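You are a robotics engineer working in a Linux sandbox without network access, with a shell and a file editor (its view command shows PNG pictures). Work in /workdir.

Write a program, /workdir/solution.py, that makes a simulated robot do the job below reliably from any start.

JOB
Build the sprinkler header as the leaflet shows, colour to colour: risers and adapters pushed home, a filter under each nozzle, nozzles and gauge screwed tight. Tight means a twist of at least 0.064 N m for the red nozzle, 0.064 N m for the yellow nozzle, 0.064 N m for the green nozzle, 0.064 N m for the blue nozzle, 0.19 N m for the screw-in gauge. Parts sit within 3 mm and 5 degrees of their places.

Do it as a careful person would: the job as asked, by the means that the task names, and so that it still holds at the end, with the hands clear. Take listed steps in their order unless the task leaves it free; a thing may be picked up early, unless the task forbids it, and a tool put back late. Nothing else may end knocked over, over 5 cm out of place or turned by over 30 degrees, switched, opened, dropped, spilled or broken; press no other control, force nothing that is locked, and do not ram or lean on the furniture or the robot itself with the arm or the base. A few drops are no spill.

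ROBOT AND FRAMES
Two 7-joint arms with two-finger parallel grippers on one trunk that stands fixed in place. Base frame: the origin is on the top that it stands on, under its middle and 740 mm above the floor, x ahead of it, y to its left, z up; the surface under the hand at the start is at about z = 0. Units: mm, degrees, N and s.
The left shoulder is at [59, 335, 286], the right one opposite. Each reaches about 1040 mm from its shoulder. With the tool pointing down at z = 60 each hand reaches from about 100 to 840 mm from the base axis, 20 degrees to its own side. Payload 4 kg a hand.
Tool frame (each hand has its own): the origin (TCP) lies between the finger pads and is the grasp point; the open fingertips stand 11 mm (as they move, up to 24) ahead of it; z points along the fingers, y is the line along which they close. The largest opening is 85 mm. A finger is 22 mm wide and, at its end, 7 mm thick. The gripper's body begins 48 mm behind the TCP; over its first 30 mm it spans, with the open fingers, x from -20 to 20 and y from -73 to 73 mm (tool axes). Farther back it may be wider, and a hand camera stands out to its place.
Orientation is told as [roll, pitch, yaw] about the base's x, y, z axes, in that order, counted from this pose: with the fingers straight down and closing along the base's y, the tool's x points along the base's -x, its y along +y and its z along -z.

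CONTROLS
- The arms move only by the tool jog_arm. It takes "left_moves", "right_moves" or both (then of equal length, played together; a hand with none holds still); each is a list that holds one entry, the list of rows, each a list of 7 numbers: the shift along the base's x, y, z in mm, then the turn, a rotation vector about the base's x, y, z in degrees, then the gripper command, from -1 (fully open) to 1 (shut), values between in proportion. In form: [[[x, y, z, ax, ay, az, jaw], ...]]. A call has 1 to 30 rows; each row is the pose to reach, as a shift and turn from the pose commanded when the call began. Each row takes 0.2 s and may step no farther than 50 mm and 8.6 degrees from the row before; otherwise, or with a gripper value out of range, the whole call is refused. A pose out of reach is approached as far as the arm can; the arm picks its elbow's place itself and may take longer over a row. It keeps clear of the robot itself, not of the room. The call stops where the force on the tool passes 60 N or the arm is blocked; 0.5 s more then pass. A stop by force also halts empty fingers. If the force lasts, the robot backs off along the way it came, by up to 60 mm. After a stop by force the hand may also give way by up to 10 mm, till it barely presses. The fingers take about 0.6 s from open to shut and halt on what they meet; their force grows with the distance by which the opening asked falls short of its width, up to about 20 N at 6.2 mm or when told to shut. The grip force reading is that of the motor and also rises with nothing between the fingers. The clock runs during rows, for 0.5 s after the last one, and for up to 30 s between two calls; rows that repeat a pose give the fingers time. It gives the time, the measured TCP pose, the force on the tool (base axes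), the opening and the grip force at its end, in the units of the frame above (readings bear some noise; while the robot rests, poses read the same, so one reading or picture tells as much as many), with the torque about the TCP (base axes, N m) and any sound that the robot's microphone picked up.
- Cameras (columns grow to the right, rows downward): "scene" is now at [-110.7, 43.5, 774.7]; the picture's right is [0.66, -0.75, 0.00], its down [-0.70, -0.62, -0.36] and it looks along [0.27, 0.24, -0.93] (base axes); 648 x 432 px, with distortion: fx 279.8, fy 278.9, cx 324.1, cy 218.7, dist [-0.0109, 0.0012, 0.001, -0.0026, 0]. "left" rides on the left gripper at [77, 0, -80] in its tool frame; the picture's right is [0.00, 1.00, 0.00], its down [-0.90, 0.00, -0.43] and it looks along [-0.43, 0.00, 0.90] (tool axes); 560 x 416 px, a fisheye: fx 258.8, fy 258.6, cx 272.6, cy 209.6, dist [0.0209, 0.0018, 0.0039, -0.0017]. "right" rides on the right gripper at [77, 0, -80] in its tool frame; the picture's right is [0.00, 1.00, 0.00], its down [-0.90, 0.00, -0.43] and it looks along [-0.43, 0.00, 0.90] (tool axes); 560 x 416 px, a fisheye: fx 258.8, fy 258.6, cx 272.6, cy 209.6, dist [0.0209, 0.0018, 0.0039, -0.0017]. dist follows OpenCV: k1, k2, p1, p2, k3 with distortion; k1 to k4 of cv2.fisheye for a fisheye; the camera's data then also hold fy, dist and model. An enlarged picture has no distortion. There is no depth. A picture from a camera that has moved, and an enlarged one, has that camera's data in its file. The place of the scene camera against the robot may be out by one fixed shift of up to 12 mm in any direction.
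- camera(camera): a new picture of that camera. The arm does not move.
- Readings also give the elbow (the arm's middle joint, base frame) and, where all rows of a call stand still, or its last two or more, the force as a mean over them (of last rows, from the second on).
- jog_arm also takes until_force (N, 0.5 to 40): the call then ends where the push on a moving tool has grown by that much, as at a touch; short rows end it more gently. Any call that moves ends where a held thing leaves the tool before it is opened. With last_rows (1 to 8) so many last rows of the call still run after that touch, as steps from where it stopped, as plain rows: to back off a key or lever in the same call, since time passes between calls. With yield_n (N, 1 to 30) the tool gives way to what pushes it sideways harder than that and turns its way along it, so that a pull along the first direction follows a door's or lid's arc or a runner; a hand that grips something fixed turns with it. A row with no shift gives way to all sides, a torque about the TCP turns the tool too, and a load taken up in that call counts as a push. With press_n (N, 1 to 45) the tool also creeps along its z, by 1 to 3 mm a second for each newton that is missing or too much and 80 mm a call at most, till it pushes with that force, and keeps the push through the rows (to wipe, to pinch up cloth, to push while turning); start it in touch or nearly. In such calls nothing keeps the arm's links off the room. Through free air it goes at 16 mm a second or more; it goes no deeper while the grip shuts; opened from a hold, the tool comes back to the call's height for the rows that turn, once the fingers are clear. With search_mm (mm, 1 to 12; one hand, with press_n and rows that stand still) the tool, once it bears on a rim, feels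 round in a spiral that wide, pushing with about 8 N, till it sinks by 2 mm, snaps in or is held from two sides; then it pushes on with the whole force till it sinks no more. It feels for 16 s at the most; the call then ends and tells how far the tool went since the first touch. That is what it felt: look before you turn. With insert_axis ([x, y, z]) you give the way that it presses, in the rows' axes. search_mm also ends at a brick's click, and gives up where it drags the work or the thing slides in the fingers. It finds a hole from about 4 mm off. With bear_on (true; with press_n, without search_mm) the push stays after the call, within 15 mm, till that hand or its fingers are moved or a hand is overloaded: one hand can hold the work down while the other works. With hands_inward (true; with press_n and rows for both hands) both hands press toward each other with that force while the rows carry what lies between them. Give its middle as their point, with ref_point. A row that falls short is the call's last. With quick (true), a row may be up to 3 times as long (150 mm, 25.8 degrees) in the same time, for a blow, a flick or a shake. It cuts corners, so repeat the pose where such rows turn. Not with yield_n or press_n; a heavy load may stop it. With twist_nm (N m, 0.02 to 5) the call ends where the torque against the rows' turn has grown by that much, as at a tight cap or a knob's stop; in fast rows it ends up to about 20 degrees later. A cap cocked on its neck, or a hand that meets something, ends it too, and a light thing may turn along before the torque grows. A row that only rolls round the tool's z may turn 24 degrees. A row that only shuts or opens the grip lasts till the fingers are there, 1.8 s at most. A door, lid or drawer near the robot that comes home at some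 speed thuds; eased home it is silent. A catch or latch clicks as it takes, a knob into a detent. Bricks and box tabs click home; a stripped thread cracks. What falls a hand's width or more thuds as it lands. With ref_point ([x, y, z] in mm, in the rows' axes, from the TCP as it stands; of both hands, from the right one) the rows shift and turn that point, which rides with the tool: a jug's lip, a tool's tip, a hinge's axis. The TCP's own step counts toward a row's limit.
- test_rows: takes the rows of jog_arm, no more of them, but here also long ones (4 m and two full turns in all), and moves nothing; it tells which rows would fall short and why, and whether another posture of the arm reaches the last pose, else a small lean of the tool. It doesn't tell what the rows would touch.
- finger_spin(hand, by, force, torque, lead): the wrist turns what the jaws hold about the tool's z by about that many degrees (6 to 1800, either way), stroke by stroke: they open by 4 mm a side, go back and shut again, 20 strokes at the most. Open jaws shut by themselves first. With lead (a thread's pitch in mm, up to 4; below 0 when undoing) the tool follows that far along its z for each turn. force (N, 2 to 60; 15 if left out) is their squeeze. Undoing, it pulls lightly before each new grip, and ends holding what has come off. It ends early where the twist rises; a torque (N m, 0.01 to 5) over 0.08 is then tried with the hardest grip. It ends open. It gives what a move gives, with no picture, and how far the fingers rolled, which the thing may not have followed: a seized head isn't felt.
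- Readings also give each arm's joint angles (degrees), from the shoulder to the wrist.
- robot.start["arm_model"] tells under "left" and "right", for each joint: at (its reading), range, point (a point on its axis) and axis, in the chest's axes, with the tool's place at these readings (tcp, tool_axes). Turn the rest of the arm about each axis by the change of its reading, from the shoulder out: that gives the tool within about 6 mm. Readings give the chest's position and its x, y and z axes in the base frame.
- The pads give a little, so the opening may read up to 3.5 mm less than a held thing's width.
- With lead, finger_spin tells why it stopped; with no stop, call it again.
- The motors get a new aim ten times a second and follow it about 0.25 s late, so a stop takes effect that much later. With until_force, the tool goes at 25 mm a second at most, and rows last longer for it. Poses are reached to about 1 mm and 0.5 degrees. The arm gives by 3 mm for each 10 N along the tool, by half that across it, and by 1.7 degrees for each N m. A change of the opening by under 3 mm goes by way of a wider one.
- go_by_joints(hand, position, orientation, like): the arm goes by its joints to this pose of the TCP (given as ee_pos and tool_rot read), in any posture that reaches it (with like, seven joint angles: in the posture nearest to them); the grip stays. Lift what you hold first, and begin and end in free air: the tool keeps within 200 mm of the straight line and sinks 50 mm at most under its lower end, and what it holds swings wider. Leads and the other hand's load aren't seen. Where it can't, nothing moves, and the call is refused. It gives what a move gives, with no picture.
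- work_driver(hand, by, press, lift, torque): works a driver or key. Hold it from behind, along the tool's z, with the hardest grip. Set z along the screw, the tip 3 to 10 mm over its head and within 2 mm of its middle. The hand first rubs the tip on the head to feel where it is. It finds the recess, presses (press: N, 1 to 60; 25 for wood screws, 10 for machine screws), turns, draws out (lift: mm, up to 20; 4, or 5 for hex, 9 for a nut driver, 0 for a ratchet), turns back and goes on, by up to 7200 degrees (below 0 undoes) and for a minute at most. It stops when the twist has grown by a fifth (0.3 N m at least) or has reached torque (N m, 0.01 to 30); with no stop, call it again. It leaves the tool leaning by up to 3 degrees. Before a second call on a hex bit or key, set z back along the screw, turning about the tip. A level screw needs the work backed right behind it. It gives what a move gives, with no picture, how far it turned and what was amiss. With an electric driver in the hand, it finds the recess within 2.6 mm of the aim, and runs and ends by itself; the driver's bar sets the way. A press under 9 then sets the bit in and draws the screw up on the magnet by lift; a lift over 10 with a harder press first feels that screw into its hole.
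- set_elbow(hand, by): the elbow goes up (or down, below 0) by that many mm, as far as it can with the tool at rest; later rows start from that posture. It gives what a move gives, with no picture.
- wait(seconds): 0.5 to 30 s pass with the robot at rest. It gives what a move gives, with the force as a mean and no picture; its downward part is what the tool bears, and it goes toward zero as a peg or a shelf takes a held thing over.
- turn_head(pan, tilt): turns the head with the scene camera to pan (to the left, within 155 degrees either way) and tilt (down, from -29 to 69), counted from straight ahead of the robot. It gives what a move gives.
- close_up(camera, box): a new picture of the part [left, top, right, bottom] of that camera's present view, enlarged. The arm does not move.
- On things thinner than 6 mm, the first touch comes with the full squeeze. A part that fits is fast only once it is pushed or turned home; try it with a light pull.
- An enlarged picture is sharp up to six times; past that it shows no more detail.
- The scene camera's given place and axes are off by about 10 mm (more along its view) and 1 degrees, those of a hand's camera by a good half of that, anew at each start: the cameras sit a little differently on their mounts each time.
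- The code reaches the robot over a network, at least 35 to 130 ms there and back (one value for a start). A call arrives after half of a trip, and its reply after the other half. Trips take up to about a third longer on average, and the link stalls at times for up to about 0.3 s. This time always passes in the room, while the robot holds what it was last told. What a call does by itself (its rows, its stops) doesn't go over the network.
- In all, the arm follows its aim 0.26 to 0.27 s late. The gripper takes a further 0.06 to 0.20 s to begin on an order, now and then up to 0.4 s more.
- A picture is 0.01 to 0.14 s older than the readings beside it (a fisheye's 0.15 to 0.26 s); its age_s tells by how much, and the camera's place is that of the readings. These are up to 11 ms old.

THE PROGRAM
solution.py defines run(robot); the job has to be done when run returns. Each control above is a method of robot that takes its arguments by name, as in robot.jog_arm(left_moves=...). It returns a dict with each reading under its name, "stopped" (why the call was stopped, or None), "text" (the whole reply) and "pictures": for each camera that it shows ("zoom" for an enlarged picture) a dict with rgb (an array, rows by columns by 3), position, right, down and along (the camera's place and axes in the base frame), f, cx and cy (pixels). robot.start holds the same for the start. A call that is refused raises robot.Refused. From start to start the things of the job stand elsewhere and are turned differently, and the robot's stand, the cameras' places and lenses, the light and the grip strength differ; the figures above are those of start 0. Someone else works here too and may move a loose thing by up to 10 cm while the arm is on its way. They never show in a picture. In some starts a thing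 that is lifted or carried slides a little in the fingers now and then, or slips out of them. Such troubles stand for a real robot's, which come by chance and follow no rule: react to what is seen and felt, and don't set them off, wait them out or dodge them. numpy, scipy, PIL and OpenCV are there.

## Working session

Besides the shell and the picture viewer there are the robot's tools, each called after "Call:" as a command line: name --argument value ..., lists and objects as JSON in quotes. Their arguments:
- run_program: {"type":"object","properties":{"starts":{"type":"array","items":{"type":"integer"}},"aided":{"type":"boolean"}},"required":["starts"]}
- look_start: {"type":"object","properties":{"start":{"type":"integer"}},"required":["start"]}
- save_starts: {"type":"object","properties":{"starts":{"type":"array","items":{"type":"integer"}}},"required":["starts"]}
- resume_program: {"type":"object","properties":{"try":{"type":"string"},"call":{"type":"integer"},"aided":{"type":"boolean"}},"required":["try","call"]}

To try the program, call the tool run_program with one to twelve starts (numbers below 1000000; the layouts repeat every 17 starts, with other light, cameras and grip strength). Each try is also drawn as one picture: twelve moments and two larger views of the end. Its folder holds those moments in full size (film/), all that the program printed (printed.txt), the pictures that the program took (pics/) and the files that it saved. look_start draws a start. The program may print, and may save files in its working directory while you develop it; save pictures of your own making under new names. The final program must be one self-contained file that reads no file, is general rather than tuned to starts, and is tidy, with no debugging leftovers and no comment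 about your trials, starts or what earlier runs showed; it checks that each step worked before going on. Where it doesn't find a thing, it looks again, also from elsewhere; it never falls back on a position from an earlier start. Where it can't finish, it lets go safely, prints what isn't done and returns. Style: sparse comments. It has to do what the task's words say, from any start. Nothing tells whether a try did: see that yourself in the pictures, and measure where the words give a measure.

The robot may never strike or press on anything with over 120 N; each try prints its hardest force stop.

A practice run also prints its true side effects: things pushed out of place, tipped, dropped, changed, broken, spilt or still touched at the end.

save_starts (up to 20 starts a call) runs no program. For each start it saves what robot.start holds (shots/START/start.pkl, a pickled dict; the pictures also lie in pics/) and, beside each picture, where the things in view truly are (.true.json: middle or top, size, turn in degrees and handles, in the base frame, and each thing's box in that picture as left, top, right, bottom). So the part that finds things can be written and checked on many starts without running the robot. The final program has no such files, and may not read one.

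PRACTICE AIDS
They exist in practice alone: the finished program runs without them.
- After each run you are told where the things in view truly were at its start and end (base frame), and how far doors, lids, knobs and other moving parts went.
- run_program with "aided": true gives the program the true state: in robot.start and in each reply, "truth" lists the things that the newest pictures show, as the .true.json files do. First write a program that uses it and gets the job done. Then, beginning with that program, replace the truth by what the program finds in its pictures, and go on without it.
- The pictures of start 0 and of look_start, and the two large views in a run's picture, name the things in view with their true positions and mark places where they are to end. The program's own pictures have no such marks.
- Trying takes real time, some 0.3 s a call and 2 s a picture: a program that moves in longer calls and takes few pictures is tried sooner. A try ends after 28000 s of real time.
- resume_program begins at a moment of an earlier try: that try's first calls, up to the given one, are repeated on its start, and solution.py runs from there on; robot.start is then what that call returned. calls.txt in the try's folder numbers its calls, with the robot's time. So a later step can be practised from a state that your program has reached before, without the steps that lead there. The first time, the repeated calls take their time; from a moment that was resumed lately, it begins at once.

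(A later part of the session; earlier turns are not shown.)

```bash
cd /workdir; cat dev/src/00_head.py dev/src/10_camera.py dev/src/20_vision.py
```

```text
"""Builds the sprinkler header: gauge, risers, adapters, filters, nozzles.

Lengths are in mm, angles in degrees, forces in N, all in the base frame unless named otherwise.
"""
import itertools
from dataclasses import dataclass, field, replace
from functools import cached_property

import cv2
import numpy as np
from scipy.optimize import least_squares
from scipy.spatial.transform import Rotation

UP = np.array([0.0, 0.0, 1.0])


class Trouble(Exception):
    """A step did not go as planned."""


def unit(v):
    return v / (np.linalg.norm(v, axis=-1, keepdims=True) + 1e-12)


def heading(degrees):
    return np.array([np.cos(np.radians(degrees)), np.sin(np.radians(degrees)), 0.0])


def at_height(point, z):
    return np.array([point[0], point[1], z], float)


def turn(rotvec):
    return Rotation.from_rotvec(rotvec, degrees=True).as_matrix()


def angle_between(a, b):
    return np.degrees(np.arccos(np.clip(np.dot(unit(a), unit(b)), -1, 1)))


def bearing_of(v):
    return np.degrees(np.arctan2(v[1], v[0]))


def capsule_gaps(points, a, b, radius):
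    """Distances from each point to the surface of each capsule."""
    d = b - a
    along, length = points @ d.T - (a * d).sum(1), (d * d).sum(1) + 1e-9
    t = np.clip(along / length, 0, 1)
    squares = (points * points).sum(1)[:, None] - 2 * points @ a.T + (a * a).sum(1) - t * (2 * along - t * length)
    return np.sqrt(np.maximum(squares, 0)) - radius


# ---------------------------------------------------------------- cameras

BENCH_COLOUR = np.float32([128, 160, 132])
# hue, its spread, range of saturation, range of value
PAINTS = {
    'red': (0, 14, (0.42, 2), (0.2, 9)),
    'yellow': (50, 11, (0.5, 2), (0.3, 9)),
    'green': (132, 28, (0.42, 2), (0.2, 9)),
    'blue': (215, 20, (0.42, 2), (0.25, 9)),
    'black': (0, 200, (-1, 0.5), (-1, 0.4)),
    'white': (0, 200, (-1, 0.13), (0.5, 9)),
    'grey': (0, 200, (-1, 0.17), (0.25, 9)),
    'brass': (38, 14, (0.4, 2), (0.25, 9)),
    'wood': (37, 14, (0.26, 0.62), (0.2, 9)),
    'bench': (125, 35, (0.12, 0.4), (0.35, 9)),
}


class View:
    """A picture with its camera's geometry; an enlarged one names the `whole` view that it is part of."""

    def __init__(self, picture, fix=np.zeros(6), whole=None):
        self.rgb = np.asarray(picture['rgb'])
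        self.size = np.array(self.rgb.shape[1::-1])
        self.focal = np.array([picture['f'], picture.get('fy', picture['f'])])
        self.centre = np.array([picture['cx'], picture['cy']]) - 0.5
        self.fisheye = picture.get('model') == 'fisheye'
        self.dist = np.array(picture.get('dist', np.zeros(5)), float)
        self.given_axes = Rotation.from_matrix(
            np.array([picture[k] for k in ('right', 'down', 'along')]).T).as_matrix()
        self.whole = whole or self
        self.mount = whole.mount if whole else (np.array(picture['position']), self.given_axes)
        self.edge_maps = {}
        self.correct(fix)

    def correct(self, fix):
        """Allows for the camera's mounting error: a shift and a turn in its own axes."""
        position, axes = self.mount
        self.fix = fix
        self.eye = position + axes @ fix[:3]
        self.axes = turn(axes @ fix[3:]) @ self.given_axes

    def project(self, points):
        q, k = (np.asarray(points, float) - self.eye) @ self.axes, self.dist
        if self.fisheye:
            r = np.hypot(q[..., 0], q[..., 1]) + 1e-9
            t = np.arctan2(r, q[..., 2])
            m = q[..., :2] * (t * np.polyval([*k[3::-1], 1], t * t) / r)[..., None]
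        else:
            x, y = np.moveaxis(np.clip(q[..., :2] / np.maximum(q[..., 2:], 1e-3), -3, 3), -1, 0)
            r2 = x * x + y * y
            g = 1 + r2 * (k[0] + r2 * k[1])
            m = np.stack([x * g + 2 * k[2] * x * y + k[3] * (r2 + 2 * x * x),
                          y * g + 2 * k[3] * x * y + k[2] * (r2 + 2 * y * y)], -1)
        return m * self.focal + self.centre

    def ray(self, pixels):
        m = (np.asarray(pixels, float) - self.centre) / self.focal
        if self.fisheye:
            t = r = np.linalg.norm(m, axis=-1, keepdims=True) + 1e-9
            for _ in range(8):
                t = r / np.polyval([*self.dist[3::-1], 1], t * t)
            q = np.concatenate([m * np.sin(t) / r, np.cos(t)], -1)
        else:
            m = cv2.undistortPoints(m.reshape(-1, 1, 2), np.eye(3), self.dist).reshape(m.shape)
            q = unit(np.concatenate([m, np.ones_like(m[..., :1])], -1))
        return q @ self.axes.T

    def on_plane(self, pixels, z):
        d = self.ray(pixels)
        return self.eye + d * ((z - self.eye[2]) / np.minimum(d[..., 2:], -1e-3))

    def pixels_per_mm(self, point):
        return self.focal[0] / np.linalg.norm(point - self.eye)

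    def shows(self, points, margin=4):
        uv = self.project(points)
        inside = ((uv > margin) & (uv < self.size - margin)).all(-1)
        return inside & (unit(points - self.eye) @ self.axes[:, 2] > 0.47)

    def edges(self, point):
        """Edge direction as a doubled angle, and the slope of brightness; both level off towards one."""
        blur = float(np.clip(round(0.5 * self.pixels_per_mm(point)) / 2, 0.9, 2.5))
        if blur not in self.edge_maps:
            image = cv2.GaussianBlur(np.sqrt(self.rgb.astype(np.float32) + 8), (0, 0), blur)
            gx, gy = (cv2.Scharr(image, -1, *order, scale=blur / 29) for order in ((1, 0), (0, 1)))
            xx, yy, xy = (gx * gx).sum(2), (gy * gy).sum(2), (gx * gy).sum(2)
            size = np.sqrt(xx + yy) + 1e-6
            slope = np.dstack([gx.mean(2), gy.mean(2)])
            self.edge_maps[blur] = (np.dstack([xx - yy, 2 * xy]) / (size * (size + 0.25))[..., None],
                                    slope / (np.linalg.norm(slope, axis=2, keepdims=True) + 0.25))
        return self.edge_maps[blur]

    @cached_property
    def paints(self):
        """For each paint, how well each pixel agrees with it; the bench serves to balance the colours."""
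        image = self.rgb.astype(np.float32)
        pixels = image[::4, ::4].reshape(-1, 3)
        red, green, blue = pixels.T
        bench = pixels[(green > 1.07 * red) & (green > 1.02 * blue) & (green < 1.9 * red) & (green > 60) & (green < 235)]
        if len(bench) > 200:
            image *= BENCH_COLOUR / np.median(bench, 0)
        hue, saturation, value = cv2.split(cv2.cvtColor(image / 255, cv2.COLOR_RGB2HSV))

        def within(x, low, high, soft):
            return np.clip(np.minimum(x - low, high - x) / soft + 0.5, 0, 1)

        return {name: within((hue - h + 180) % 360, 180 - spread, 180 + spread, 8)
                * within(saturation, *s, 0.08) * within(value, *v, 0.1)
                for name, (h, spread, s, v) in PAINTS.items()}


def lookup(image, pixels):
    """The image's values at an array of pixels; zero outside it."""
    flat = pixels.astype(np.float32).reshape(-1, pixels.shape[-2], 2)
    return cv2.remap(image, flat, None, cv2.INTER_LINEAR).reshape(pixels.shape[:-1] + image.shape[2:])


# ---------------------------------------------------------------- finding things

def circle_points(z, radius, sense=1):
    a = sense * np.linspace(0, 2 * np.pi, int(radius * 3) + 14, endpoint=False)
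    step = sense * 2 * np.pi * radius / len(a)
    return np.c_[radius * np.cos(a), radius * np.sin(a), z + 0 * a], step * np.c_[-np.sin(a), np.cos(a), 0 * a]


@dataclass(frozen=True)
class Shape:
    """Stacked cylinders (from, to, radius, paint), circles (height, radius, 1 if lighter inside else -1),
    and the paint and level of the ground round it."""
    bands: tuple
    circles: tuple = ()
    ground: tuple = ()

    @property
    def length(self):
        return self.bands[-1][1]

    @property
    def radius(self):
        return max(band[2] for band in self.bands)

    @property
    def rims(self):
        return {(z, radius) for low, high, radius, _ in self.bands for z in (low, high)}

    def above(self, height):
        bands = tuple((max(low, height), high, *rest) for low, high, *rest in self.bands if high > height)
        return replace(self, bands=bands)

    def surroundings(self, foot, axis):
        ends = np.array([at_height(foot + z * axis, self.ground[1]) for z in (0, self.length)])
        middles = np.linspace(*ends, int(np.linalg.norm(ends[1] - ends[0]) / 15) + 1)
        points = (middles[:, None] + circle_points(0, self.radius + 5)[0][::2]).reshape(-1, 3)
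        return points[capsule_gaps(points, ends[:1], ends[1:], self.radius + 4.5)[:, 0] > 0]

    def hidden(self, points, eye):
        """Whether the shape itself hides points from the eye, all in its own frame."""
        d = eye - points
        d[:, 2] += 1e-6
        nearest = -(points[:, :2] * d[:, :2]).sum(1) / ((d[:, :2] ** 2).sum(1) + 1e-9)
        hidden = np.zeros(len(points), bool)
        for low, high, radius, _ in self.bands:
            enter, leave = np.sort((np.array([[low + 0.1], [high - 0.1]]) - points[:, 2]) / d[:, 2], 0)
            t = np.clip(nearest, np.maximum(enter, 0), leave)
            hidden |= (leave > 0) & (np.linalg.norm(points[:, :2] + t[:, None] * d[:, :2], axis=1) < radius - 0.1)
        return hidden

    def contours(self, eye):
        """Visible points on the outline and short steps along it."""
        points, steps = map(list, zip(*(circle_points(*rim) for rim in self.rims)))
        for (low, high, radius, _), side in itertools.product(self.bands, (-1, 1)):
            if np.hypot(*eye[:2]) > radius:
                a = np.arctan2(eye[1], eye[0]) + side * np.arccos(radius / np.hypot(*eye[:2]))
                z = np.arange(low + 1, high, 2)
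                points.append(np.c_[radius * np.cos(a) + 0 * z, radius * np.sin(a) + 0 * z, z])
                steps.append(np.tile(2 * UP, (len(z), 1)))
        points, steps = np.vstack(points), np.vstack(steps)
        seen = ~self.hidden(points, eye)
        return points[seen], steps[seen]

    def patches(self, eye):
        """For each paint, visible points on the surface and the area that each shows to the eye."""
        found = {}
        for low, high, radius, paint in self.bands:
            a, f = (x.ravel() for x in np.meshgrid(np.radians(np.arange(0, 360, 24)), (0.2, 0.5, 0.8)))
            out = np.c_[np.cos(a), np.sin(a), 0 * a]
            disc = out * radius * np.sqrt(f)[:, None]
            points = np.vstack([out * radius + np.outer(low + f * (high - low), UP), disc + low * UP, disc + high * UP])
            normals = np.vstack([out * 2 * (high - low), 0 * out - radius * UP, 0 * out + radius * UP])
            area = (normals * unit(eye - points)).sum(1) * np.pi * radius / len(a)
            seen = (area > 0) & ~self.hidden(points, eye)
            if paint and seen.any():
                found.setdefault(paint, []).append(np.c_[points[seen], area[seen]])
        return {paint: np.vstack(rows) for paint, rows in found.items()}


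@dataclass
class Match:
    foot: np.ndarray
    axis: np.ndarray
    edge: float
    paint: float
    ring: float

    @property
    def score(self):
        return self.paint * (self.edge + max(self.ring, self.edge))


def frame_along(axis):
    side = unit(np.cross(axis, [0.0, 1.0, 0.0] if abs(axis[1]) < 0.8 else [1.0, 0.0, 0.0]))
    return np.array([side, np.cross(axis, side), axis]).T


def compare(view, shape, foot, axis, shifts):
    """How well outline, paints and circles agree with the picture, for each shift of their image in pixels."""
    frame = frame_along(axis)
    eye = (view.eye - foot) @ frame
    scores = np.outer([0.0, 1.0, 0.0], np.ones(len(shifts)))
    directions, slopes = view.edges(foot)

    def trace(points, steps):
        pixels = view.project(foot + points @ frame.T)
        du, dv = (view.project(foot + (points + 0.01 * steps) @ frame.T) - pixels).T
        return pixels + shifts[:, None], du, dv, np.hypot(du, dv) + 1e-9

    pixels, du, dv, length = trace(*shape.contours(eye))
    weights = np.c_[dv * dv - du * du, -2 * du * dv] / length[:, None] / length.sum()
    scores[0] = np.einsum('knc,nc->k', lookup(directions, pixels), weights)
    patches = shape.patches(eye)
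    if shape.ground:
        points = (shape.surroundings(foot, axis) - foot) @ frame
        points = points[~shape.hidden(points, eye)]
        patches[shape.ground[0]] = np.c_[points, np.full(len(points), 8.0)]
    total = sum(np.sqrt(rows[:, 3].sum()) for rows in patches.values())
    for name, rows in patches.items():
        pixels = view.project(foot + rows[:, :3] @ frame.T) + shifts[:, None]
        area = rows[:, 3].sum()
        scores[1] *= (0.03 + lookup(view.paints[name], pixels) @ rows[:, 3] / area) ** (np.sqrt(area) / total)
    for circle in shape.circles if eye[2] > shape.length else ():
        pixels, du, dv, length = trace(*circle_points(*circle))
        weights = np.c_[dv, -du] / length.sum() / len(shape.circles)
        scores[2] += np.einsum('knc,nc->k', lookup(slopes, pixels), weights)
    return scores


def square_grid(reach, step):
    line = np.arange(-np.ceil(reach / step), np.ceil(reach / step) + 1) * step
    return np.stack(np.meshgrid(line, line), -1).reshape(-1, 2)


def match(view, shape, foot, reach, axis=UP, normal=UP, pinched=None):
    """The shape's best place within reach of a guess, in the plane through the guess with this normal.

    Between the fingers it can hardly move in the direction in which it is `pinched`.
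    """
    scale = view.pixels_per_mm(foot)
    coarse = max(1.0, reach * scale / 40, scale / 4)
    for span, step, weights in ((reach * scale, coarse, (0.5, 1, 1)), (2.5 * coarse, coarse / 2.5, (0.5, 0.3, 1)),
                                (coarse / 2.5, 0.2, (0.3, 0, 1))):
        shifts = square_grid(span, step)
        top = foot + axis * (shape.length if axis[2] > 0.7 else shape.length / 2)
        rays = view.ray(view.project(top) + shifts)
        moves = view.eye + rays * ((top - view.eye) @ normal / (rays @ normal))[:, None] - top
        if pinched is not None:
            near = np.abs(moves @ pinched) < 0.7
            shifts, moves = shifts[near], moves[near]
        scores = compare(view, shape, foot, axis, shifts)
        best = np.argmax(weights @ scores)
        foot = foot + moves[best]
    return Match(foot, axis, *scores[:, best])


def best_match(matches):
    return max(matches, key=lambda found: found.score)


OUTLET_TOP, PITCH = 65.0, 70.0
SOCKET = Shape(((OUTLET_TOP - 0.3, OUTLET_TOP, 14.1, None),),
               ((OUTLET_TOP, 14.1, 1), (OUTLET_TOP, 12.0, -1), (OUTLET_TOP - 1.2, 10.7, -1)))
PORT = Shape(((OUTLET_TOP - 6.5, OUTLET_TOP, 11.4, 'brass'),), ((OUTLET_TOP, 11.4, 1), (OUTLET_TOP, 8.2, -1)))
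# paint, weight, height, places along and across the manifold; it is measured from its middle towards the brass end
MANIFOLD_MARKS = (
    ('white', 1.0, 42, [(s, t) for s in range(-190, 181, 12) if abs(abs(s) - 105) > 14 for t in (-9, 9)]),
    ('black', 0.6, 45, [(s, t) for s in (-105, 105) for t in (-8, 0, 8)]),
    ('brass', 0.6, 40, [(s, t) for s in (195, 203, 211) for t in (-5, 5)]),
    ('bench', 1.0, 28, [(s, t) for s in range(-190, 200, 20) for t in (-30, 30)] + [(-215, 0)]))


def find_manifold(view, around, reach, bearings):
    """(score, middle, bearing of the brass end) where the manifold's paints fit best."""
    cell, border = 4.0, 60
    nx, ny = (int(r / cell) for r in reach)
    x, y = np.meshgrid(*(around[i] + cell * np.arange(-n - border, n + border) for i, n in enumerate((nx, ny))),
                       indexing='ij')
    maps = [lookup(view.paints[paint], view.project(np.dstack([x, y, z + 0 * x])))
            for paint, _, z, _ in MANIFOLD_MARKS]
    found = []
    for bearing in bearings:
        score = 0
        for layer, (_, weight, _, places) in zip(maps, MANIFOLD_MARKS):
            offsets = np.array(places) @ np.array([heading(bearing), heading(bearing + 90)])[:, :2]
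            for i, j in np.rint(offsets / cell).astype(int) + border:
                score = score + layer[i:i + 2 * nx, j:j + 2 * ny] * (weight / len(places))
        i, j = np.add(np.unravel_index(score.argmax(), score.shape), border)
        found.append((score.max(), np.array([x[i, j], y[i, j], 0.0]), bearing))
    return max(found, key=lambda item: item[0])


def outlets(middle, bearing):
    """Where the gauge's port and the four sockets stand on the bench, from the brass end on."""
    return middle + np.outer(np.arange(2, -3, -1) * PITCH, heading(bearing))


def calibrate(close_ups, middle, bearing):
    """A camera's mounting error and the manifold's middle and bearing, from (view, outlet, guess); None if unsure."""
    spread = np.array([3, 3, 7, 0.4, 0.4, 0.4, 50, 50, 10])
    x = start = np.r_[np.zeros(6), middle[:2], bearing]
    views, numbers, guesses = map(list, zip(*close_ups))

    def places(x):
        for view in views:
            view.correct(x[:6])
        return outlets(at_height(x[6:8], 0), x[8])[numbers]

    def errors(x):
        misses = [view.on_plane(pixel, OUTLET_TOP) - place for view, pixel, place in zip(views, pixels, places(x))]
        return np.r_[np.array(misses)[:, :2].ravel(), 0.4 * (x - start) / spread]

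    places(x)
    for reach in (14, 4, 1):
        found = [match(view, SOCKET, guess, reach) for view, guess in zip(views, guesses)]
        pixels = [view.project(socket.foot + OUTLET_TOP * UP) for view, socket in zip(views, found)]
        x = least_squares(errors, x, loss='soft_l1', f_scale=0.5).x
        guesses = places(x)
    agree = [socket.ring > 0.4 and np.linalg.norm(socket.foot - guess) < 1 for socket, guess in zip(found, guesses)]
    if sum(agree) >= max(10, 0.6 * len(agree)):
        return x[:6], at_height(x[6:8], 0), x[8]
```

```bash
cd /workdir; cat dev/src/25_parts.py
```

```text
# ---------------------------------------------------------------- the parts

ORDER = ('red', 'yellow', 'green', 'blue')
RISER_LENGTH = dict(zip(ORDER, (65.0, 83.0, 101.0, 119.0)))
RACK_TOP = 30.0
LEAD = 1.5
YAWS = np.arange(0, 360, 5)


@dataclass(frozen=True)
class Kind:
    width: float  # between the fingers
    reach: float  # of the fingertips below its top
    overlap: float  # of its foot with what it is fitted to
    sure: float  # the least score of a true sighting
    tilts: tuple  # at which it can rest
    racked: float = 0.0  # height of its foot in a rack
    thread: float = 0.0  # how much of the overlap is screwed
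    torque: float = 0.0
    snaps: bool = False

    def fits(self, gap):
        return abs(gap - self.width) < 3.5


KINDS = {
    'gauge': Kind(42.8, 18.5, 13.0, 0.8, (0, 59, 90, 180), racked=18.0, thread=9.0, torque=0.28),
    'riser': Kind(27.4, 27.5, 17.5, 0.45, (0, 87.5), racked=10.0, snaps=True),
    'adapter': Kind(27.2, 28.5, 15.0, 0.7, (0, 90, 180), snaps=True),
    'filter': Kind(13.7, 7.5, 21.0, 0.55, (0, 85.5, 180), racked=12.0),
    'nozzle': Kind(24.4, 17.5, 18.0, 0.75, (0, 90, 180), thread=4.8, torque=0.085),
}


def shape_of(name, colour):
    n = RISER_LENGTH.get(colour, 0)
    return {
        'gauge': Shape(((0, 25.2, 6.5, 'brass'), (25.2, 39.6, 21.5, 'black'), (39.6, 44, 21.6, 'grey')),
                       ((44, 19.6, 1), (44.3, 1.6, -1))),
        'riser': Shape(((1.4, n - 28.1, 10.7, 'grey'), (n - 28.1, n - 15.7, 13.5, colour), (n - 15.7, n - 1, 7.9, None),
                        (n - 1, n, 6.8, None)), ((n, 4.9, -1),)),
        'adapter': Shape(((0, 21.2, 13.3, colour), (21.2, 38.6, 13.3, 'black'), (38.6, 47.4, 8.4, 'black'),
                          (47.4, 48, 7.7, 'black')), ((47, 5.5, -1),)),
        'filter': Shape(((1.2, 21.5, 5.0, None), (21.5, 29.3, 6.6, 'grey'), (29.3, 30, 5.9, 'grey'))),
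        'nozzle': Shape(((0, 19.9, 12.05, colour), (19.9, 23.4, 9, colour), (23.4, 24.1, 8.3, colour),
                         (24.1, 25.3, 1.9, None)), ((25.3, 1.9, 1),)),
    }[name]


def blobs(view, paint, z, least, most):
    """The middles of patches of a paint, taken to lie at height z, whose area in square mm is in range."""
    _, _, stats, pixels = cv2.connectedComponentsWithStats((view.paints[paint] > 0.5).astype(np.uint8))
    points = view.on_plane(pixels, z)
    areas = stats[:, cv2.CC_STAT_AREA] * (np.linalg.norm(points - view.eye, axis=1) / view.focal[0]) ** 2
    return points[1:][((areas > least) & (areas < most) & view.shows(points))[1:]]


@dataclass(eq=False)
class Part:
    name: str
    colour: str = None
    foot: np.ndarray = None
    axis: np.ndarray = field(default_factory=UP.copy)
    hole: np.ndarray = None  # where its foot stands in the rack
    lost: bool = True
    home: bool = False
    turned: float = 0.0

    def __post_init__(self):
        self.kind, self.shape = KINDS[self.name], shape_of(self.name, self.colour)
        self.paints = {'gauge': ('black', 'grey'), 'filter': ('grey',)}.get(self.name, (self.colour,))
        # how far from the foot its first paint is
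        self.mark = next((low + high) / 2 for low, high, _, paint in self.shape.bands if paint == self.paints[0])

    def __str__(self):
        return f'{self.colour} {self.name}' if self.colour else self.name

    @property
    def top(self):
        return self.foot + self.shape.length * self.axis

    @property
    def tilt(self):
        return round(angle_between(self.axis, UP))

    @property
    def crown(self):
        return self.shape.above(self.shape.length - self.kind.reach - 1)

    def clearance(self, axis):
        """How high the foot is over a surface on which the part rests."""
        return max(0, *(radius * np.hypot(*axis[:2]) - z * axis[2] for z, radius in self.shape.rims))

    def ground(self, foot, axis):
        return RACK_TOP if foot[2] - self.clearance(axis) > 5 else 0.0

    def looks(self, foot, axis=UP):
        ground = self.ground(foot, axis)
        shape = self.shape.above(ground - foot[2]) if axis[2] > 0.99 else self.shape
        return replace(shape, ground=('wood' if ground else 'bench', ground))

    def blocks(self):
        slant = np.hypot(*self.axis[:2])
        ends = [(*(self.foot + np.outer(band[:2], self.axis)), band[2]) for band in self.shape.bands]
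        return [(a, b, radius, max(a[2], b[2]) + radius * slant) for a, b, radius in ends]

    def spot(self, view, wanted):
        """All that may be this part as it is laid out, at places that are `wanted`."""
        z = self.kind.racked
        if self.colour:
            seeds = blobs(view, self.colour, z + self.mark, 25, 2500)
        else:
            area = np.pi * self.shape.radius ** 2
            seeds = blobs(view, 'white', z + self.shape.length, 0.3 * area, 3 * area)
        return [match(view, self.looks(z * UP), at_height(seed, z), 14) for seed in seeds if wanted(seed)]

    def refine(self, view, foot, axis, reach, swings=((-12, -6, 6, 12), (-3, 3), (-1.5, 1.5))):
        """The best match near a guess; a lying part is also swung round."""
        shape = self.looks(foot, axis)
        best = match(view, shape, foot, reach, axis)
        for angles in swings if abs(axis[2]) < 0.99 else ():
            pivot = foot + self.mark * axis
            best = best_match([best] + [match(view, shape, pivot - self.mark * swung, reach, swung)
                                        for swung in turn(np.outer(angles, UP)) @ axis])
            foot, axis, reach = best.foot, best.axis, 3
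        return best

    def identify(self, view, point):
        """The best match, in any way in which the part may come to rest, with its mark in line with the point."""
        axes = [turn([0, tilt, 0]) @ UP for tilt in self.kind.tilts]
        rests = [(axis, ground + self.clearance(axis)) for axis in axes for ground in (0, RACK_TOP)]
        rests += [(UP, self.kind.racked)] if self.kind.racked else []
        feet = [view.on_plane(view.project(point), z + self.mark * axis[2]) - self.mark * axis for axis, z in rests]
        swings = (range(15, 360, 15), (-8, -4, 4, 8))
        return best_match(self.refine(view, foot, axis, 14, swings) for foot, (axis, _) in zip(feet, rests))

    def suspects(self, view, wanted):
        """Places at which the view may show this part, in whatever way it rests; the likeliest first."""
        area = self.shape.radius ** 2
        seeds = [seed for paint in self.paints
                 for seed in blobs(view, paint, self.shape.radius, 0.3 * area, 14 * area) if wanted(seed)]
        seeds.sort(key=lambda seed: angle_between(seed - view.eye, view.axes[:, 2]))
        found = sorted((self.identify(view, seed) for seed in seeds[:12]), key=lambda each: -each.score)
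        return [each.foot + self.mark * each.axis for each in found if each.score > 0.25]


@dataclass
class Hold:
    """A part's foot and axis in the tool frame."""
    part: Part
    foot: np.ndarray
    axis: np.ndarray

    @classmethod
    def planned(cls, part, lean, offset=0.0):
        across, _, axis = tool_axes(0, lean)
        pinch = part.shape.length - part.kind.reach + np.abs(axis) @ [11, 0, 7]
        return cls(part, (FINGERTIP - 7) * UP - pinch * axis + offset * across, axis)

    @property
    def lean(self):
        return np.degrees(np.arctan2(self.axis[0], -self.axis[2]))

    @property
    def pinch(self):
        """The point of the part's axis between the pads."""
        return self.foot + self.axis * (self.part.shape.length - 0.75 * self.part.kind.reach)

    @property
    def centred(self):
        return abs(self.lean) < 2.5 and abs(self.pinch[0]) < 1.2

    def slid(self, drop, lean):
        """The hold after the part has slid along the fingers and swivelled between them."""
        spin = turn([0, -lean, 0])
        return Hold(self.part, self.pinch + spin @ (self.foot - self.pinch) + drop * UP, spin @ self.axis)

    @property
    def inverted(self):
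        """A part that is held so can only be laid on its side."""
        return abs(self.lean) > 110

    @property
    def contact(self):
        """How long a piece of the part's thickest length is between the pads."""
        shape = self.part.shape
        along = np.hstack([np.arange(low, high) for low, high, radius, _ in shape.bands if radius > shape.radius - 0.5])
        x, _, z = (self.foot + np.outer(along, self.axis)).T
        return ((np.abs(x) < 11) & (z < FINGERTIP - 1)).sum()

    def pose(self, foot, yaw, tilt=None):
        """The tool's pose that has the part on this foot; unless told, at the tilt at which it is put down."""
        if tilt is None:
            tilt = -90 * np.sign(self.lean) * self.inverted
        axes = tool_axes(yaw, self.lean + tilt)
        return foot - axes @ self.foot, axes

    def pick_poses(self):
        part = self.part
        if part.tilt in (0, 180):
            return self.pose(part.foot, YAWS, part.tilt)
        tilt = angle_between(part.axis, UP)
        return self.pose(part.foot, bearing_of(part.axis) + np.array([0, 180]), np.array([tilt, -tilt]))

    def outline(self):
        points = np.vstack([circle_points(*rim)[0][::5] for rim in self.part.shape.rims])
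        return self.foot + points @ frame_along(self.axis).T

    def seen(self, view, position, axes, shape, reach):
        """How well the picture shows the part near where it is held, and the hold that it shows."""
        found = match(view, shape, position + axes @ self.foot, reach, axes @ self.axis, axes[:, 2], axes[:, 1])
        return found, Hold(self.part, (found.foot - position) @ axes, self.axis)

    def follow(self, view, position, axes):
        """Like `seen`, but the part may have slid and swivelled."""
        def trial(hold, reach):
            found, hold = hold.seen(view, position, axes, self.part.shape, reach)
            across, _, drop = np.abs(hold.pinch - self.pinch)
            moved = 0.03 * across + 0.015 * drop + 0.004 * abs(hold.lean - self.lean)
            return found.edge + 0.3 * found.ring - moved, found, hold

        best = trial(self, 3)
        for drops, leans, reach in (((0, 3, 6, 10), range(-24, 25, 6), 3), ((-2, 0, 2), (-4, -2, 0, 2, 4), 2),
                                    ((-1, 0, 1), (-1, 0, 1), 1), ((-0.5, 0, 0.5), (-0.4, 0, 0.4), 0.5)):
            best = max([best] + [trial(best[2].slid(*change), reach) for change in itertools.product(drops, leans)],
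                       key=lambda item: item[0])
        return best[1:]
```

```bash
cd /workdir; cat dev/src/30_arm.py dev/src/40_plan.py
```

```text
# ---------------------------------------------------------------- arms

FLIP = np.diag([-1.0, 1.0, -1.0])
UPPER_ARM, FOREARM, WRIST_TO_TCP, LINK_RADIUS = 420.8, 314.3, 309.5, 48.0
FULL_GAP, FINGERTIP = 85.0, 23.5


def tool_axes(yaw, tilt=0.0):
    """Fingers down and closing level; a tilt over zero leans the wrist away from the camera's side."""
    angles = np.stack(np.broadcast_arrays(yaw, tilt), -1)
    return Rotation.from_euler('ZY', angles, degrees=True).as_matrix() @ FLIP


def box_points(*ranges):
    grid = np.array(list(itertools.product(
        *(np.linspace(a, b, int(abs(b - a) / 14) + 2) for a, b in ranges))))
    return grid[((grid == grid.min(0)) | (grid == grid.max(0))).sum(1) >= 2]


def hand_points(gap):
    """Points on the outline of the gripper, its camera and the wrist, in the tool frame."""
    half = gap / 2
    knuckle = 64 + 9 * gap / FULL_GAP
    finger = [box_points((-11, 11), (half, half + 8), (FINGERTIP, 16)),
              box_points((-11, 11), (half, half + 14), (15, -20))]
    finger += [box_points((-18, 18), (half, np.interp(z, (20, 60), (half + 16, knuckle))), (-z, -z - 1))
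               for z in (22, 34, 46)]
    finger = np.vstack(finger)
    wrist = [at_height(r * heading(a), -z) for z, r in [(80, 38), (100, 38), *((z, 47) for z in range(120, 320, 25))]
             for a in range(0, 360, 20)]
    return np.vstack([finger, finger * [1, -1, 1], wrist,
                      box_points((-20, 20), (-knuckle, knuckle), (-56, -90)),
                      box_points((-20, 20), (-40, 40), (-47, -48)),
                      box_points((30, 97), (-22, 22), (-76, -115)),
                      box_points((30, 78), (-46, 46), (-122, -174)),
                      box_points((-30, -53), (-25, 25), (-78, -122))])


class Arm:
    def __init__(self, rig, side):
        self.rig, self.side = rig, side
        self.mirror = np.array([1.0, 1.0 if side == 'left' else -1.0, 1.0])
        self.model = {k: np.array(v) for k, v in rig.robot.start['arm_model'][side].items()}
        self.chest = np.array(rig.state['chest position'])
        self.shoulder = at_height(self.model['point'][0], 0) + self.chest
        self.aim = self.position, self.axes
        self.opening = FULL_GAP
        self.load = None
        self.fix = np.zeros(6)
        self.rest = None
        self.parked = False
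        self.lens = rig.robot.camera(camera=side)['pictures'][side]
        self.camera_at = (self.lens['position'] - self.position) @ self.axes
        self.camera_axes = self.axes.T @ View(self.lens).axes

    def reading(self, name):
        return np.array(self.rig.state[f'{self.side}_{name}'], float)

    @property
    def position(self):
        return self.reading('ee_pos')

    @property
    def axes(self):
        return Rotation.from_euler('xyz', self.reading('tool_rot'), degrees=True).as_matrix() @ FLIP

    @property
    def joints(self):
        return self.reading('joint angles')

    @property
    def gap(self):
        return float(self.reading('finger_gap'))

    @property
    def foot(self):
        return self.position + self.axes @ self.load.foot

    @property
    def holding(self):
        return self.load is not None and self.load.part.kind.fits(self.gap)

    def solve(self, position, axes):
        """Elbow-up joint angles for one pose or many, and whether they are within range."""
        tool = (axes * self.mirror * self.mirror[:, None]).reshape(-1, 3, 3)
        w = (position - self.shoulder) * self.mirror - WRIST_TO_TCP * tool[:, :, 2]
        span = np.linalg.norm(w, axis=1)
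        bend = np.arccos(np.clip((span ** 2 - UPPER_ARM ** 2 - FOREARM ** 2) / (2 * UPPER_ARM * FOREARM), -1, 1))
        swing = np.arctan2(w[:, 1], w[:, 0])
        lean = np.arccos(w[:, 2] / span) - np.arctan2(FOREARM * np.sin(bend), UPPER_ARM + FOREARM * np.cos(bend))
        forearm = Rotation.from_euler('ZY', np.c_[swing, lean + bend]).as_matrix()
        m = forearm.transpose(0, 2, 1) @ tool
        q = np.degrees(np.c_[-swing, lean, 0 * lean, bend, np.arctan2(m[:, 1, 2], m[:, 0, 2]),
                             np.arccos(np.clip(m[:, 2, 2], -1, 1)), np.arctan2(-m[:, 2, 1], m[:, 2, 0])])
        low, high = self.model['range'].T
        ok = ((q > low + [40, 5, 0, 20, 75, 132, 15]) & (q < high - [40, 5, 0, 1.5, 75, 4, 15])).all(1)
        return (q, ok) if np.ndim(axes) == 3 else (q[0], ok[0])

    def ceiling(self, position, axes):
        """How high the tool can go straight up from a pose."""
        levels = np.arange(position[2], max(position[2], 540) + 1, 5)
        q, _ = self.solve(at_height(position, 0) + np.outer(levels, UP), np.tile(axes, (len(levels), 1, 1)))
        low, high = self.model['range'].T
        beyond = (q[:, 3] < low[3] + 12) | (q[:, 3] > high[3]) | (q[:, 5] > high[5] - 1)
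        return levels[np.argmax(np.r_[beyond[1:], True])]

    def forward(self, joints):
        """TCP, tool axes and the places of shoulder, elbow and wrist at these joint angles."""
        m = self.model
        spin, shift, places = np.eye(3), self.chest, []
        for point, step in zip(m['point'], turn(m['axis'] * (joints - m['at'])[:, None])):
            places.append(spin @ point + shift)
            spin, shift = spin @ step, shift + spin @ (point - step @ point)
        return spin @ m['tcp'] + shift, spin @ m['tool_axes'].T, places[1::2]

    def outline(self):
        points = hand_points(self.opening or self.gap)
        return points if self.load is None else np.vstack([points, self.load.outline()])

    def capsules(self, joints=None):
        tcp, axes, (shoulder, elbow, wrist) = self.forward(self.joints if joints is None else joints)
        return [(at_height(self.shoulder, 0), self.shoulder, LINK_RADIUS), (shoulder, elbow, LINK_RADIUS + 4),
                (elbow, wrist, LINK_RADIUS), (wrist, tcp, LINK_RADIUS),
                (tcp - 130 * axes[:, 2], tcp - 70 * axes[:, 2], 100.0)]

    def jog(self, rows, **options):
        """Runs rows of shift and turn; gives why they ended early, if they did."""
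        jaw = 1 - 2 * self.opening / FULL_GAP
        moves = [[[*map(float, row), float(jaw)] for row in rows]]
        reply = self.rig.call('jog_arm', **{f'{self.side}_moves': moves}, **options)
        stop = reply['stopped'] or ('out of reach' if 'out of reach' in reply['text'] else None)
        if stop or 'press_n' in options:
            self.aim = self.position, self.axes
        else:
            self.aim = self.aim[0] + rows[-1][:3], turn(rows[-1][3:]) @ self.aim[1]
        return stop

    def slide(self, position, axes=None, step=30.0, settle=2, **options):
        shift = position - self.aim[0]
        spin = np.zeros(3) if axes is None else Rotation.from_matrix(axes @ self.aim[1].T).as_rotvec(degrees=True)
        count = int(max(min(np.linalg.norm(shift) / step, 27), np.linalg.norm(spin) / 8)) + 1
        parts = [*np.linspace(0, 1, count + 1)[1:], *[1] * settle]
        return self.jog([np.r_[shift, spin] * p for p in parts], **options)

    def move(self, position, axes=None, **options):
        stop = self.slide(position, axes, **options)
        if stop:
            raise Trouble(f'the {self.side} arm stopped on its way ({stop})')

    def trim(self, position, point=np.zeros(3)):
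        """Makes up for the arm's own error, till a point of the tool frame is at the position."""
        for _ in range(3):
            miss = position - self.position - self.axes @ point
            if np.linalg.norm(miss * [1, 1, 0.6]) > 0.45:
                self.move(self.aim[0] + miss, settle=1)

    def press(self, depth, force):
        """Goes straight down till the push has grown by the force; gives whether it has."""
        return bool(self.slide(self.aim[0] - depth * UP, step=2, until_force=force))

    def spin(self, degrees, torque):
        """Gives why the turning ended early, if it did, and how far the fingers rolled."""
        reply = self.rig.call('finger_spin', hand=self.side, by=degrees, force=30, torque=torque,
                              lead=float(np.sign(degrees)) * LEAD)
        self.aim, self.opening = (self.position, self.axes), self.gap
        return reply['stopped'], abs(reply.get('fingers rolled', 0.0))

    def grip(self, opening):
        self.opening = float(np.clip(opening, 0, FULL_GAP))
        self.jog([np.zeros(6)])

    def swing(self, position, axes):
        angles = Rotation.from_matrix(axes @ FLIP).as_euler('xyz', degrees=True)
        self.parked = False
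        try:
            reply = self.rig.call('go_by_joints', hand=self.side, position=position.tolist(),
                                  orientation=angles.tolist(), like=self.solve(position, axes)[0].tolist())
        except self.rig.robot.Refused as refusal:
            raise Trouble(f'the {self.side} arm cannot go there ({refusal})')
        self.aim = self.position, self.axes
        if reply['stopped'] or np.linalg.norm(self.position - position) > 5:
            raise Trouble(f'the {self.side} arm did not arrive ({reply["stopped"]})')

    def view(self, picture):
        return View({**picture, 'position': self.position + self.axes @ self.camera_at}, self.fix)

    def picture(self):
        return self.view(self.rig.robot.camera(camera=self.side)['pictures'][self.side])

    def close_up(self, point, radius):
        right, down, along = (self.axes @ self.camera_axes).T
        whole = self.view({**self.lens, 'right': right, 'down': down, 'along': along})
        return self.rig.close_up(self.side, whole, point, radius)

    def view_load(self):
        shape = self.load.part.shape
        return self.close_up(self.foot + self.axes @ self.load.axis * shape.length / 2, shape.length / 2 + 20)


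class Rig:
    def __init__(self, robot):
        self.robot = robot
        self.state = robot.start
        self.arms = [Arm(self, side) for side in ('left', 'right')]
        ahead = heading(self.state['head pan, tilt'][0])
        self.mast = [(0 * UP, 10 * UP, 50.0), (80 * UP, 80 * UP + 55 * ahead, 36.0),
                     (80 * UP, 780 * UP - 60 * ahead, 45.0)]

    def call(self, control, **arguments):
        self.state = getattr(self.robot, control)(**arguments)
        return self.state

    def heard(self, sound):
        return sound in str(self.state.get('heard'))

    def other(self, arm):
        return self.arms[arm is self.arms[0]]

    def scene(self):
        return View(self.robot.camera(camera='scene')['pictures']['scene'])

    def close_up(self, camera, whole, point, radius):
        """An enlarged picture of the ball round the point; `whole` is the camera's present view."""
        half = int(np.clip(whole.focal[0] * radius / np.linalg.norm(point - whole.eye), 47, 150))
        corner = np.clip(whole.project(point) - half, 0, whole.size - 2 * half).astype(int)
        zoom = self.robot.close_up(camera=camera, box=[*corner.tolist(), *(corner + 2 * half).tolist()])
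        return View(zoom['pictures']['zoom'], whole.fix, whole)


# ---------------------------------------------------------------- planning

def columns(rows):
    return [np.array(column) for column in zip(*rows)]


class Blocks:
    """Things on the bench, each as (end, end, radius, top), within bounds that tell the room left at points."""

    def __init__(self, blocks, bounds):
        a, b, radius, self.tops = columns(blocks)
        self.outlines, self.bounds = (a[:, :2], b[:, :2], radius), bounds

    def gap(self, points, headroom=0.0):
        """The least sideways room of the points."""
        low = points[points[:, 2] < self.tops.max() + headroom]
        gaps = capsule_gaps(low[:, :2], *self.outlines)[low[:, 2:] < self.tops + headroom]
        return min(gaps.min(initial=100.0), self.bounds(points))

    def hide(self, eye, point):
        return self.gap(np.linspace(point, eye, 70)) < 0


class Space:
    """What one arm must keep clear of: the blocks and the robot, whose other arm is at rest."""

    def __init__(self, arm, blocks):
        other = arm.rig.other(arm)
        self.arm, self.blocks = arm, blocks
        self.robot = arm.rig.mast + other.capsules(other.rest)

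    def room(self, joints, position, axes, points, headroom=3.0, floor=1.4, thorough=False):
        """Sideways room to the things on the bench, and room to the robot."""
        cloud = position + points @ axes.T
        bench = self.blocks.gap(cloud, headroom) if cloud[:, 2].min() > floor else -100.0
        if bench < 0 and not thorough:
            return bench, 0.0
        own = self.arm.capsules(joints)
        links = np.vstack([np.linspace(a, b, 12) for a, b, _ in own[1:3]])
        bench = min(bench, self.blocks.gap(links - LINK_RADIUS * UP, headroom) - 25)
        robot = min(capsule_gaps(cloud[::2], *columns(self.robot + own[:2])).min(),
                    capsule_gaps(links, *columns(self.robot)).min() - LINK_RADIUS)
        return bench, robot

    def best_pose(self, poses, points, extra=0.0, least=3.0, enough=12.0, floor=1.4, since=None, rise=0.0, limit=np.inf):
        """The cheapest (cost, position, axes, joints) of the poses, given as positions and axes; or None."""
        positions, axes = poses
        joints, ok = self.arm.solve(positions, axes)
        ok &= self.arm.solve(positions + rise * UP, axes)[1]
        costs = extra + 0.1 * np.abs(joints - (self.arm.joints if since is None else since)).max(1)
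        costs += 0.1 * np.maximum(np.abs(joints[:, 6]) - 120, 0)
        best = None
        for i in sorted(np.flatnonzero(ok), key=lambda i: costs[i]):
            if costs[i] > limit:
                break
            bench, robot = self.room(joints[i], positions[i], axes[i], points, 2.0, floor)
            cost = costs[i] + 4 * max(enough - bench, 0) + max(35 - robot, 0)
            if bench >= least and robot >= 10 and cost < limit:
                limit, best = cost, (cost, positions[i], axes[i], joints[i])
        return best

    def clear(self, first, last, lift, points, escape):
        """Whether a swing of the joints keeps clear; it begins by `lift` off the place that `first` gives.

        To `escape` from a tight spot it is enough that the room does not shrink.
        """
        rooms, least = [], 12
        for t in np.linspace(0, 1, int(np.abs(last - first).max() / 5) + 3):
            joints = first + t * (last - first)
            position, axes, _ = self.arm.forward(joints)
            bench, robot = self.room(joints, position + (1 - t) * lift, axes, points, 18.0, 62.0, escape)
            if escape and t == 0:
                least = min(least, bench - 5)
            if bench < least:
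                return False
            rooms.append(robot)
        return min(rooms) > min(15, rooms[0] - 2, rooms[-1] - 2)

    def route(self, start, goal, points):
        """The lowest two places, over the start and the goal, between which a swing of the joints is clear."""
        (a, a_axes, a_joints), (b, b_axes) = start, goal
        a_top, b_top = self.arm.ceiling(a, a_axes), self.arm.ceiling(b, b_axes)
        for level in np.arange(min(a[2], b[2]), max(a_top, b_top) + 20, 20):
            ends = at_height(a, np.clip(level, a[2], a_top)), at_height(b, np.clip(level, b[2], b_top))
            (first, first_ok), (last, _) = self.arm.solve(ends[0], a_axes), self.arm.solve(ends[1], b_axes)
            lift = np.zeros(3)
            if level <= a[2] or not first_ok or abs(a_joints[2]) > 30:
                first, lift = a_joints, ends[0] - a
            if self.clear(first, last, lift, points, escape=ends[0][2] > 440):
                return ends

    def travel(self, position, axes):
        """Up, over and down to the pose, by way of a pose in front of the shoulder if need be."""
        arm, points = self.arm, self.arm.outline()
        here = *arm.aim, arm.joints
        legs = [(self.route(here, (position, axes), points), axes)]
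        for out in (-25, 0, 25):
            if all(ends for ends, _ in legs):
                break
            bearing = out * arm.mirror[1]
            via = at_height(arm.shoulder + 300 * heading(bearing), 400), tool_axes(180 + bearing)
            legs = [(self.route(here, via, points), via[1]),
                    (self.route((*via, arm.solve(*via)[0]), (position, axes), points), axes)]
        if not all(ends for ends, _ in legs):
            raise Trouble(f'no clear way for the {arm.side} arm')
        for (first, last), leg_axes in legs:
            if abs(first[2] - arm.aim[0][2]) > 1:
                arm.move(first, settle=0)
            arm.swing(last, leg_axes)
        if last[2] > position[2] + 1:
            arm.move(position, axes)

    def viewpoint(self, point, distance, yaws=range(0, 360, 15)):
        """A pose from which the hand's camera looks steeply down on the point, or None."""
        arm, poses = self.arm, []
        sight = arm.camera_axes @ unit(np.array([0, -0.1, 1]))
        for yaw, tilt, farther in itertools.product(yaws, (-20, -10, 0, 15, 30, 45, 60), (0, 40, 80)):
            axes = tool_axes(yaw, tilt)
            eye = point - (distance + farther) * axes @ sight
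            poses.append((0.4 * abs(tilt - 5) + 0.2 * farther, eye - axes @ arm.camera_at, axes))
        extra, *poses = columns(poses)
        return self.best_pose(poses, arm.outline(), extra, least=20, enough=20)
```

```bash
cd /workdir; cat dev/src/45_bench.py
```

```text
# ---------------------------------------------------------------- the bench

AHEAD, LEFT = heading(0), heading(90)
STEPS = [('gauge', None, 0)] + [(name, None if name == 'filter' else colour, i + 1)
                                for name in ('riser', 'adapter', 'filter', 'nozzle') for i, colour in enumerate(ORDER)]


def seat_heights():
    heights, tops = {}, 5 * [OUTLET_TOP]
    for name, colour, outlet in STEPS:
        heights[name, outlet] = tops[outlet] - KINDS[name].overlap
        tops[outlet] = heights[name, outlet] + shape_of(name, colour).length
    return heights, tops


SEAT_HEIGHTS, FULL_HEIGHTS = seat_heights()


class Bench:
    """What is known of the manifold, the parts and the things round them."""

    def __init__(self, middle, bearing):
        self.middle, self.bearing = middle, bearing
        self.loose = [Part(name, colour) for name, colour, _ in STEPS]
        self.stacks = [[] for _ in range(5)]
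        self.racks = []
        self.strips = np.arange(-700.0, 701, 50)
        self.depths = np.full(len(self.strips), 110.0)

    @property
    def tops(self):
        return [stack[-1].top[2] if stack else OUTLET_TOP for stack in self.stacks]

    def mouth(self, outlet):
        """The shape and the foot of what the next part goes on."""
        if self.stacks[outlet]:
            return self.stacks[outlet][-1].crown, self.stacks[outlet][-1].foot
        return SOCKET if outlet else PORT, outlets(self.middle, self.bearing)[outlet]

    def seat(self, name, outlet):
        return at_height(outlets(self.middle, self.bearing)[outlet], SEAT_HEIGHTS[name, outlet])

    def loose_part(self, name, colour):
        return next(part for part in self.loose if (part.name, part.colour) == (name, colour))

    def mount(self, part, outlet):
        part.foot, part.axis, part.lost = self.seat(part.name, outlet) + part.kind.thread * UP, UP, False
        self.stacks[outlet].append(part)

    def lose(self, part):
        part.lost, part.home, part.turned = True, False, 0.0
        self.loose.insert(0, part)

    def bounds(self, points):
        """The room left to the leaflets, which lean back, and to the walls."""
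        x, y, z = (points - self.middle).T
        depth = np.where(z < 310, np.interp(y, self.strips, self.depths) + 0.35 * z, 440)
        return min((depth - x).min(), 685 - y.max())

    def blocks(self, but=None, finished=False, loose=True, blind=False):
        """All in the way but for one part or outlet; `blind` allows for tall parts anywhere."""
        along = heading(self.bearing)
        blocks = [(self.middle - 182 * along, self.middle + 214 * along, 17, 48)]
        for i, (place, top) in enumerate(zip(outlets(self.middle, self.bearing), FULL_HEIGHTS if finished else self.tops)):
            if i != but:
                blocks.append((place, place, 22 if i == 0 and top > OUTLET_TOP else 14, top))
        if loose:
            blocks += self.racks + [block for part in self.loose if part is not but and not part.lost for block in part.blocks()]
        if blind:
            blocks.append((self.middle, self.middle, 2000, 135))
        return Blocks(blocks, self.bounds)

    def free_spots(self, part):
        """Places in front of the manifold to stand the part on, the best first."""
        blocks, chosen = self.blocks(but=part), []
        spots = [self.middle + [x, y, 0] for x in range(-230, -60, 20) for y in range(-460, 461, 20)]
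        rooms = [blocks.gap(spot[None]) for spot in spots]
        costs = [np.linalg.norm(spot - part.foot) + 8 * max(70 - room, 0) for spot, room in zip(spots, rooms)]
        for i in np.argsort(costs):
            if rooms[i] > 40 and all(np.linalg.norm(spots[i] - other) > 50 for other in chosen):
                chosen.append(spots[i])
        return [part.hole] + chosen if part.hole is not None and 0 < part.tilt < 180 else chosen

    def measure_depths(self, views):
        """How far the bare bench reaches behind the manifold, strip by strip."""
        xs = np.arange(100.0, 260, 5)
        y, x = np.meshgrid((self.strips[:, None] + np.arange(-20, 21, 10)).ravel(), xs, indexing='ij')
        points = self.middle + np.dstack([x, y, 0 * x])
        bare = np.max([lookup(view.paints['bench'], view.project(points)) * view.shows(points) for view in views], 0)
        bare = bare.reshape(len(self.strips), -1, len(xs)).mean(1)
        self.depths = cv2.erode(np.maximum(xs[np.cumsum(bare - 0.4, 1).argmax(1)] - 5, 100), np.ones((3, 1))).ravel()

    def open_to(self, view, blocks):
        """A test of whether a point is over the bench and in sight past the blocks."""
        return lambda point: (point[0] > self.middle[0] - 345 and abs(point[1] - self.middle[1]) < 560
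                              and not blocks.hide(view.eye, point))

    def notice(self, views):
        """Brings the places of the standing loose parts up to date with what the views show."""
        fixtures, sightings = self.blocks(loose=False), []
        for kind, view in itertools.product({str(part): part for part in self.loose}.values(), views):
            sightings += [(found, kind) for found in kind.spot(view, self.open_to(view, fixtures))
                          if found.score > kind.kind.sure]
        pending, taken = list(self.loose), []
        for found, kind in sorted(sightings, key=lambda item: -item[0].score):
            alike = [part for part in pending if str(part) == str(kind) and (part.lost or not part.tilt)]
            if alike and all(np.linalg.norm((found.foot - foot)[:2]) > 18 for foot in taken):
                part = min(alike, key=lambda part: 20 if part.lost else np.linalg.norm(part.foot - found.foot))
                taken.append(found.foot)
                if part.lost or np.linalg.norm(part.foot - found.foot) < 10 or self.gone(part, views):
                    pending.remove(part)
                    self.put(part, found.foot, found.axis)

    def gone(self, part, views):
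        others = self.blocks(but=part)
        middle = part.foot + part.axis * part.shape.length * 0.8
        scores = [match(view, part.shape, part.foot, 4, part.axis).score
                  for view in views if view.shows(middle, 30) and not others.hide(view.eye, middle)]
        return bool(scores) and max(scores) < 0.5 * part.kind.sure

    def put(self, part, foot, axis):
        part.foot, part.axis, part.lost = foot, axis, False
        if not part.tilt and 5 < foot[2] < RACK_TOP - 5:
            part.hole = foot
            if all(np.linalg.norm(foot - rack[0]) > 15 for rack in self.racks):
                self.racks.append((foot, foot, {'filter': 32, 'riser': 42, 'gauge': 50}[part.name], RACK_TOP))
```

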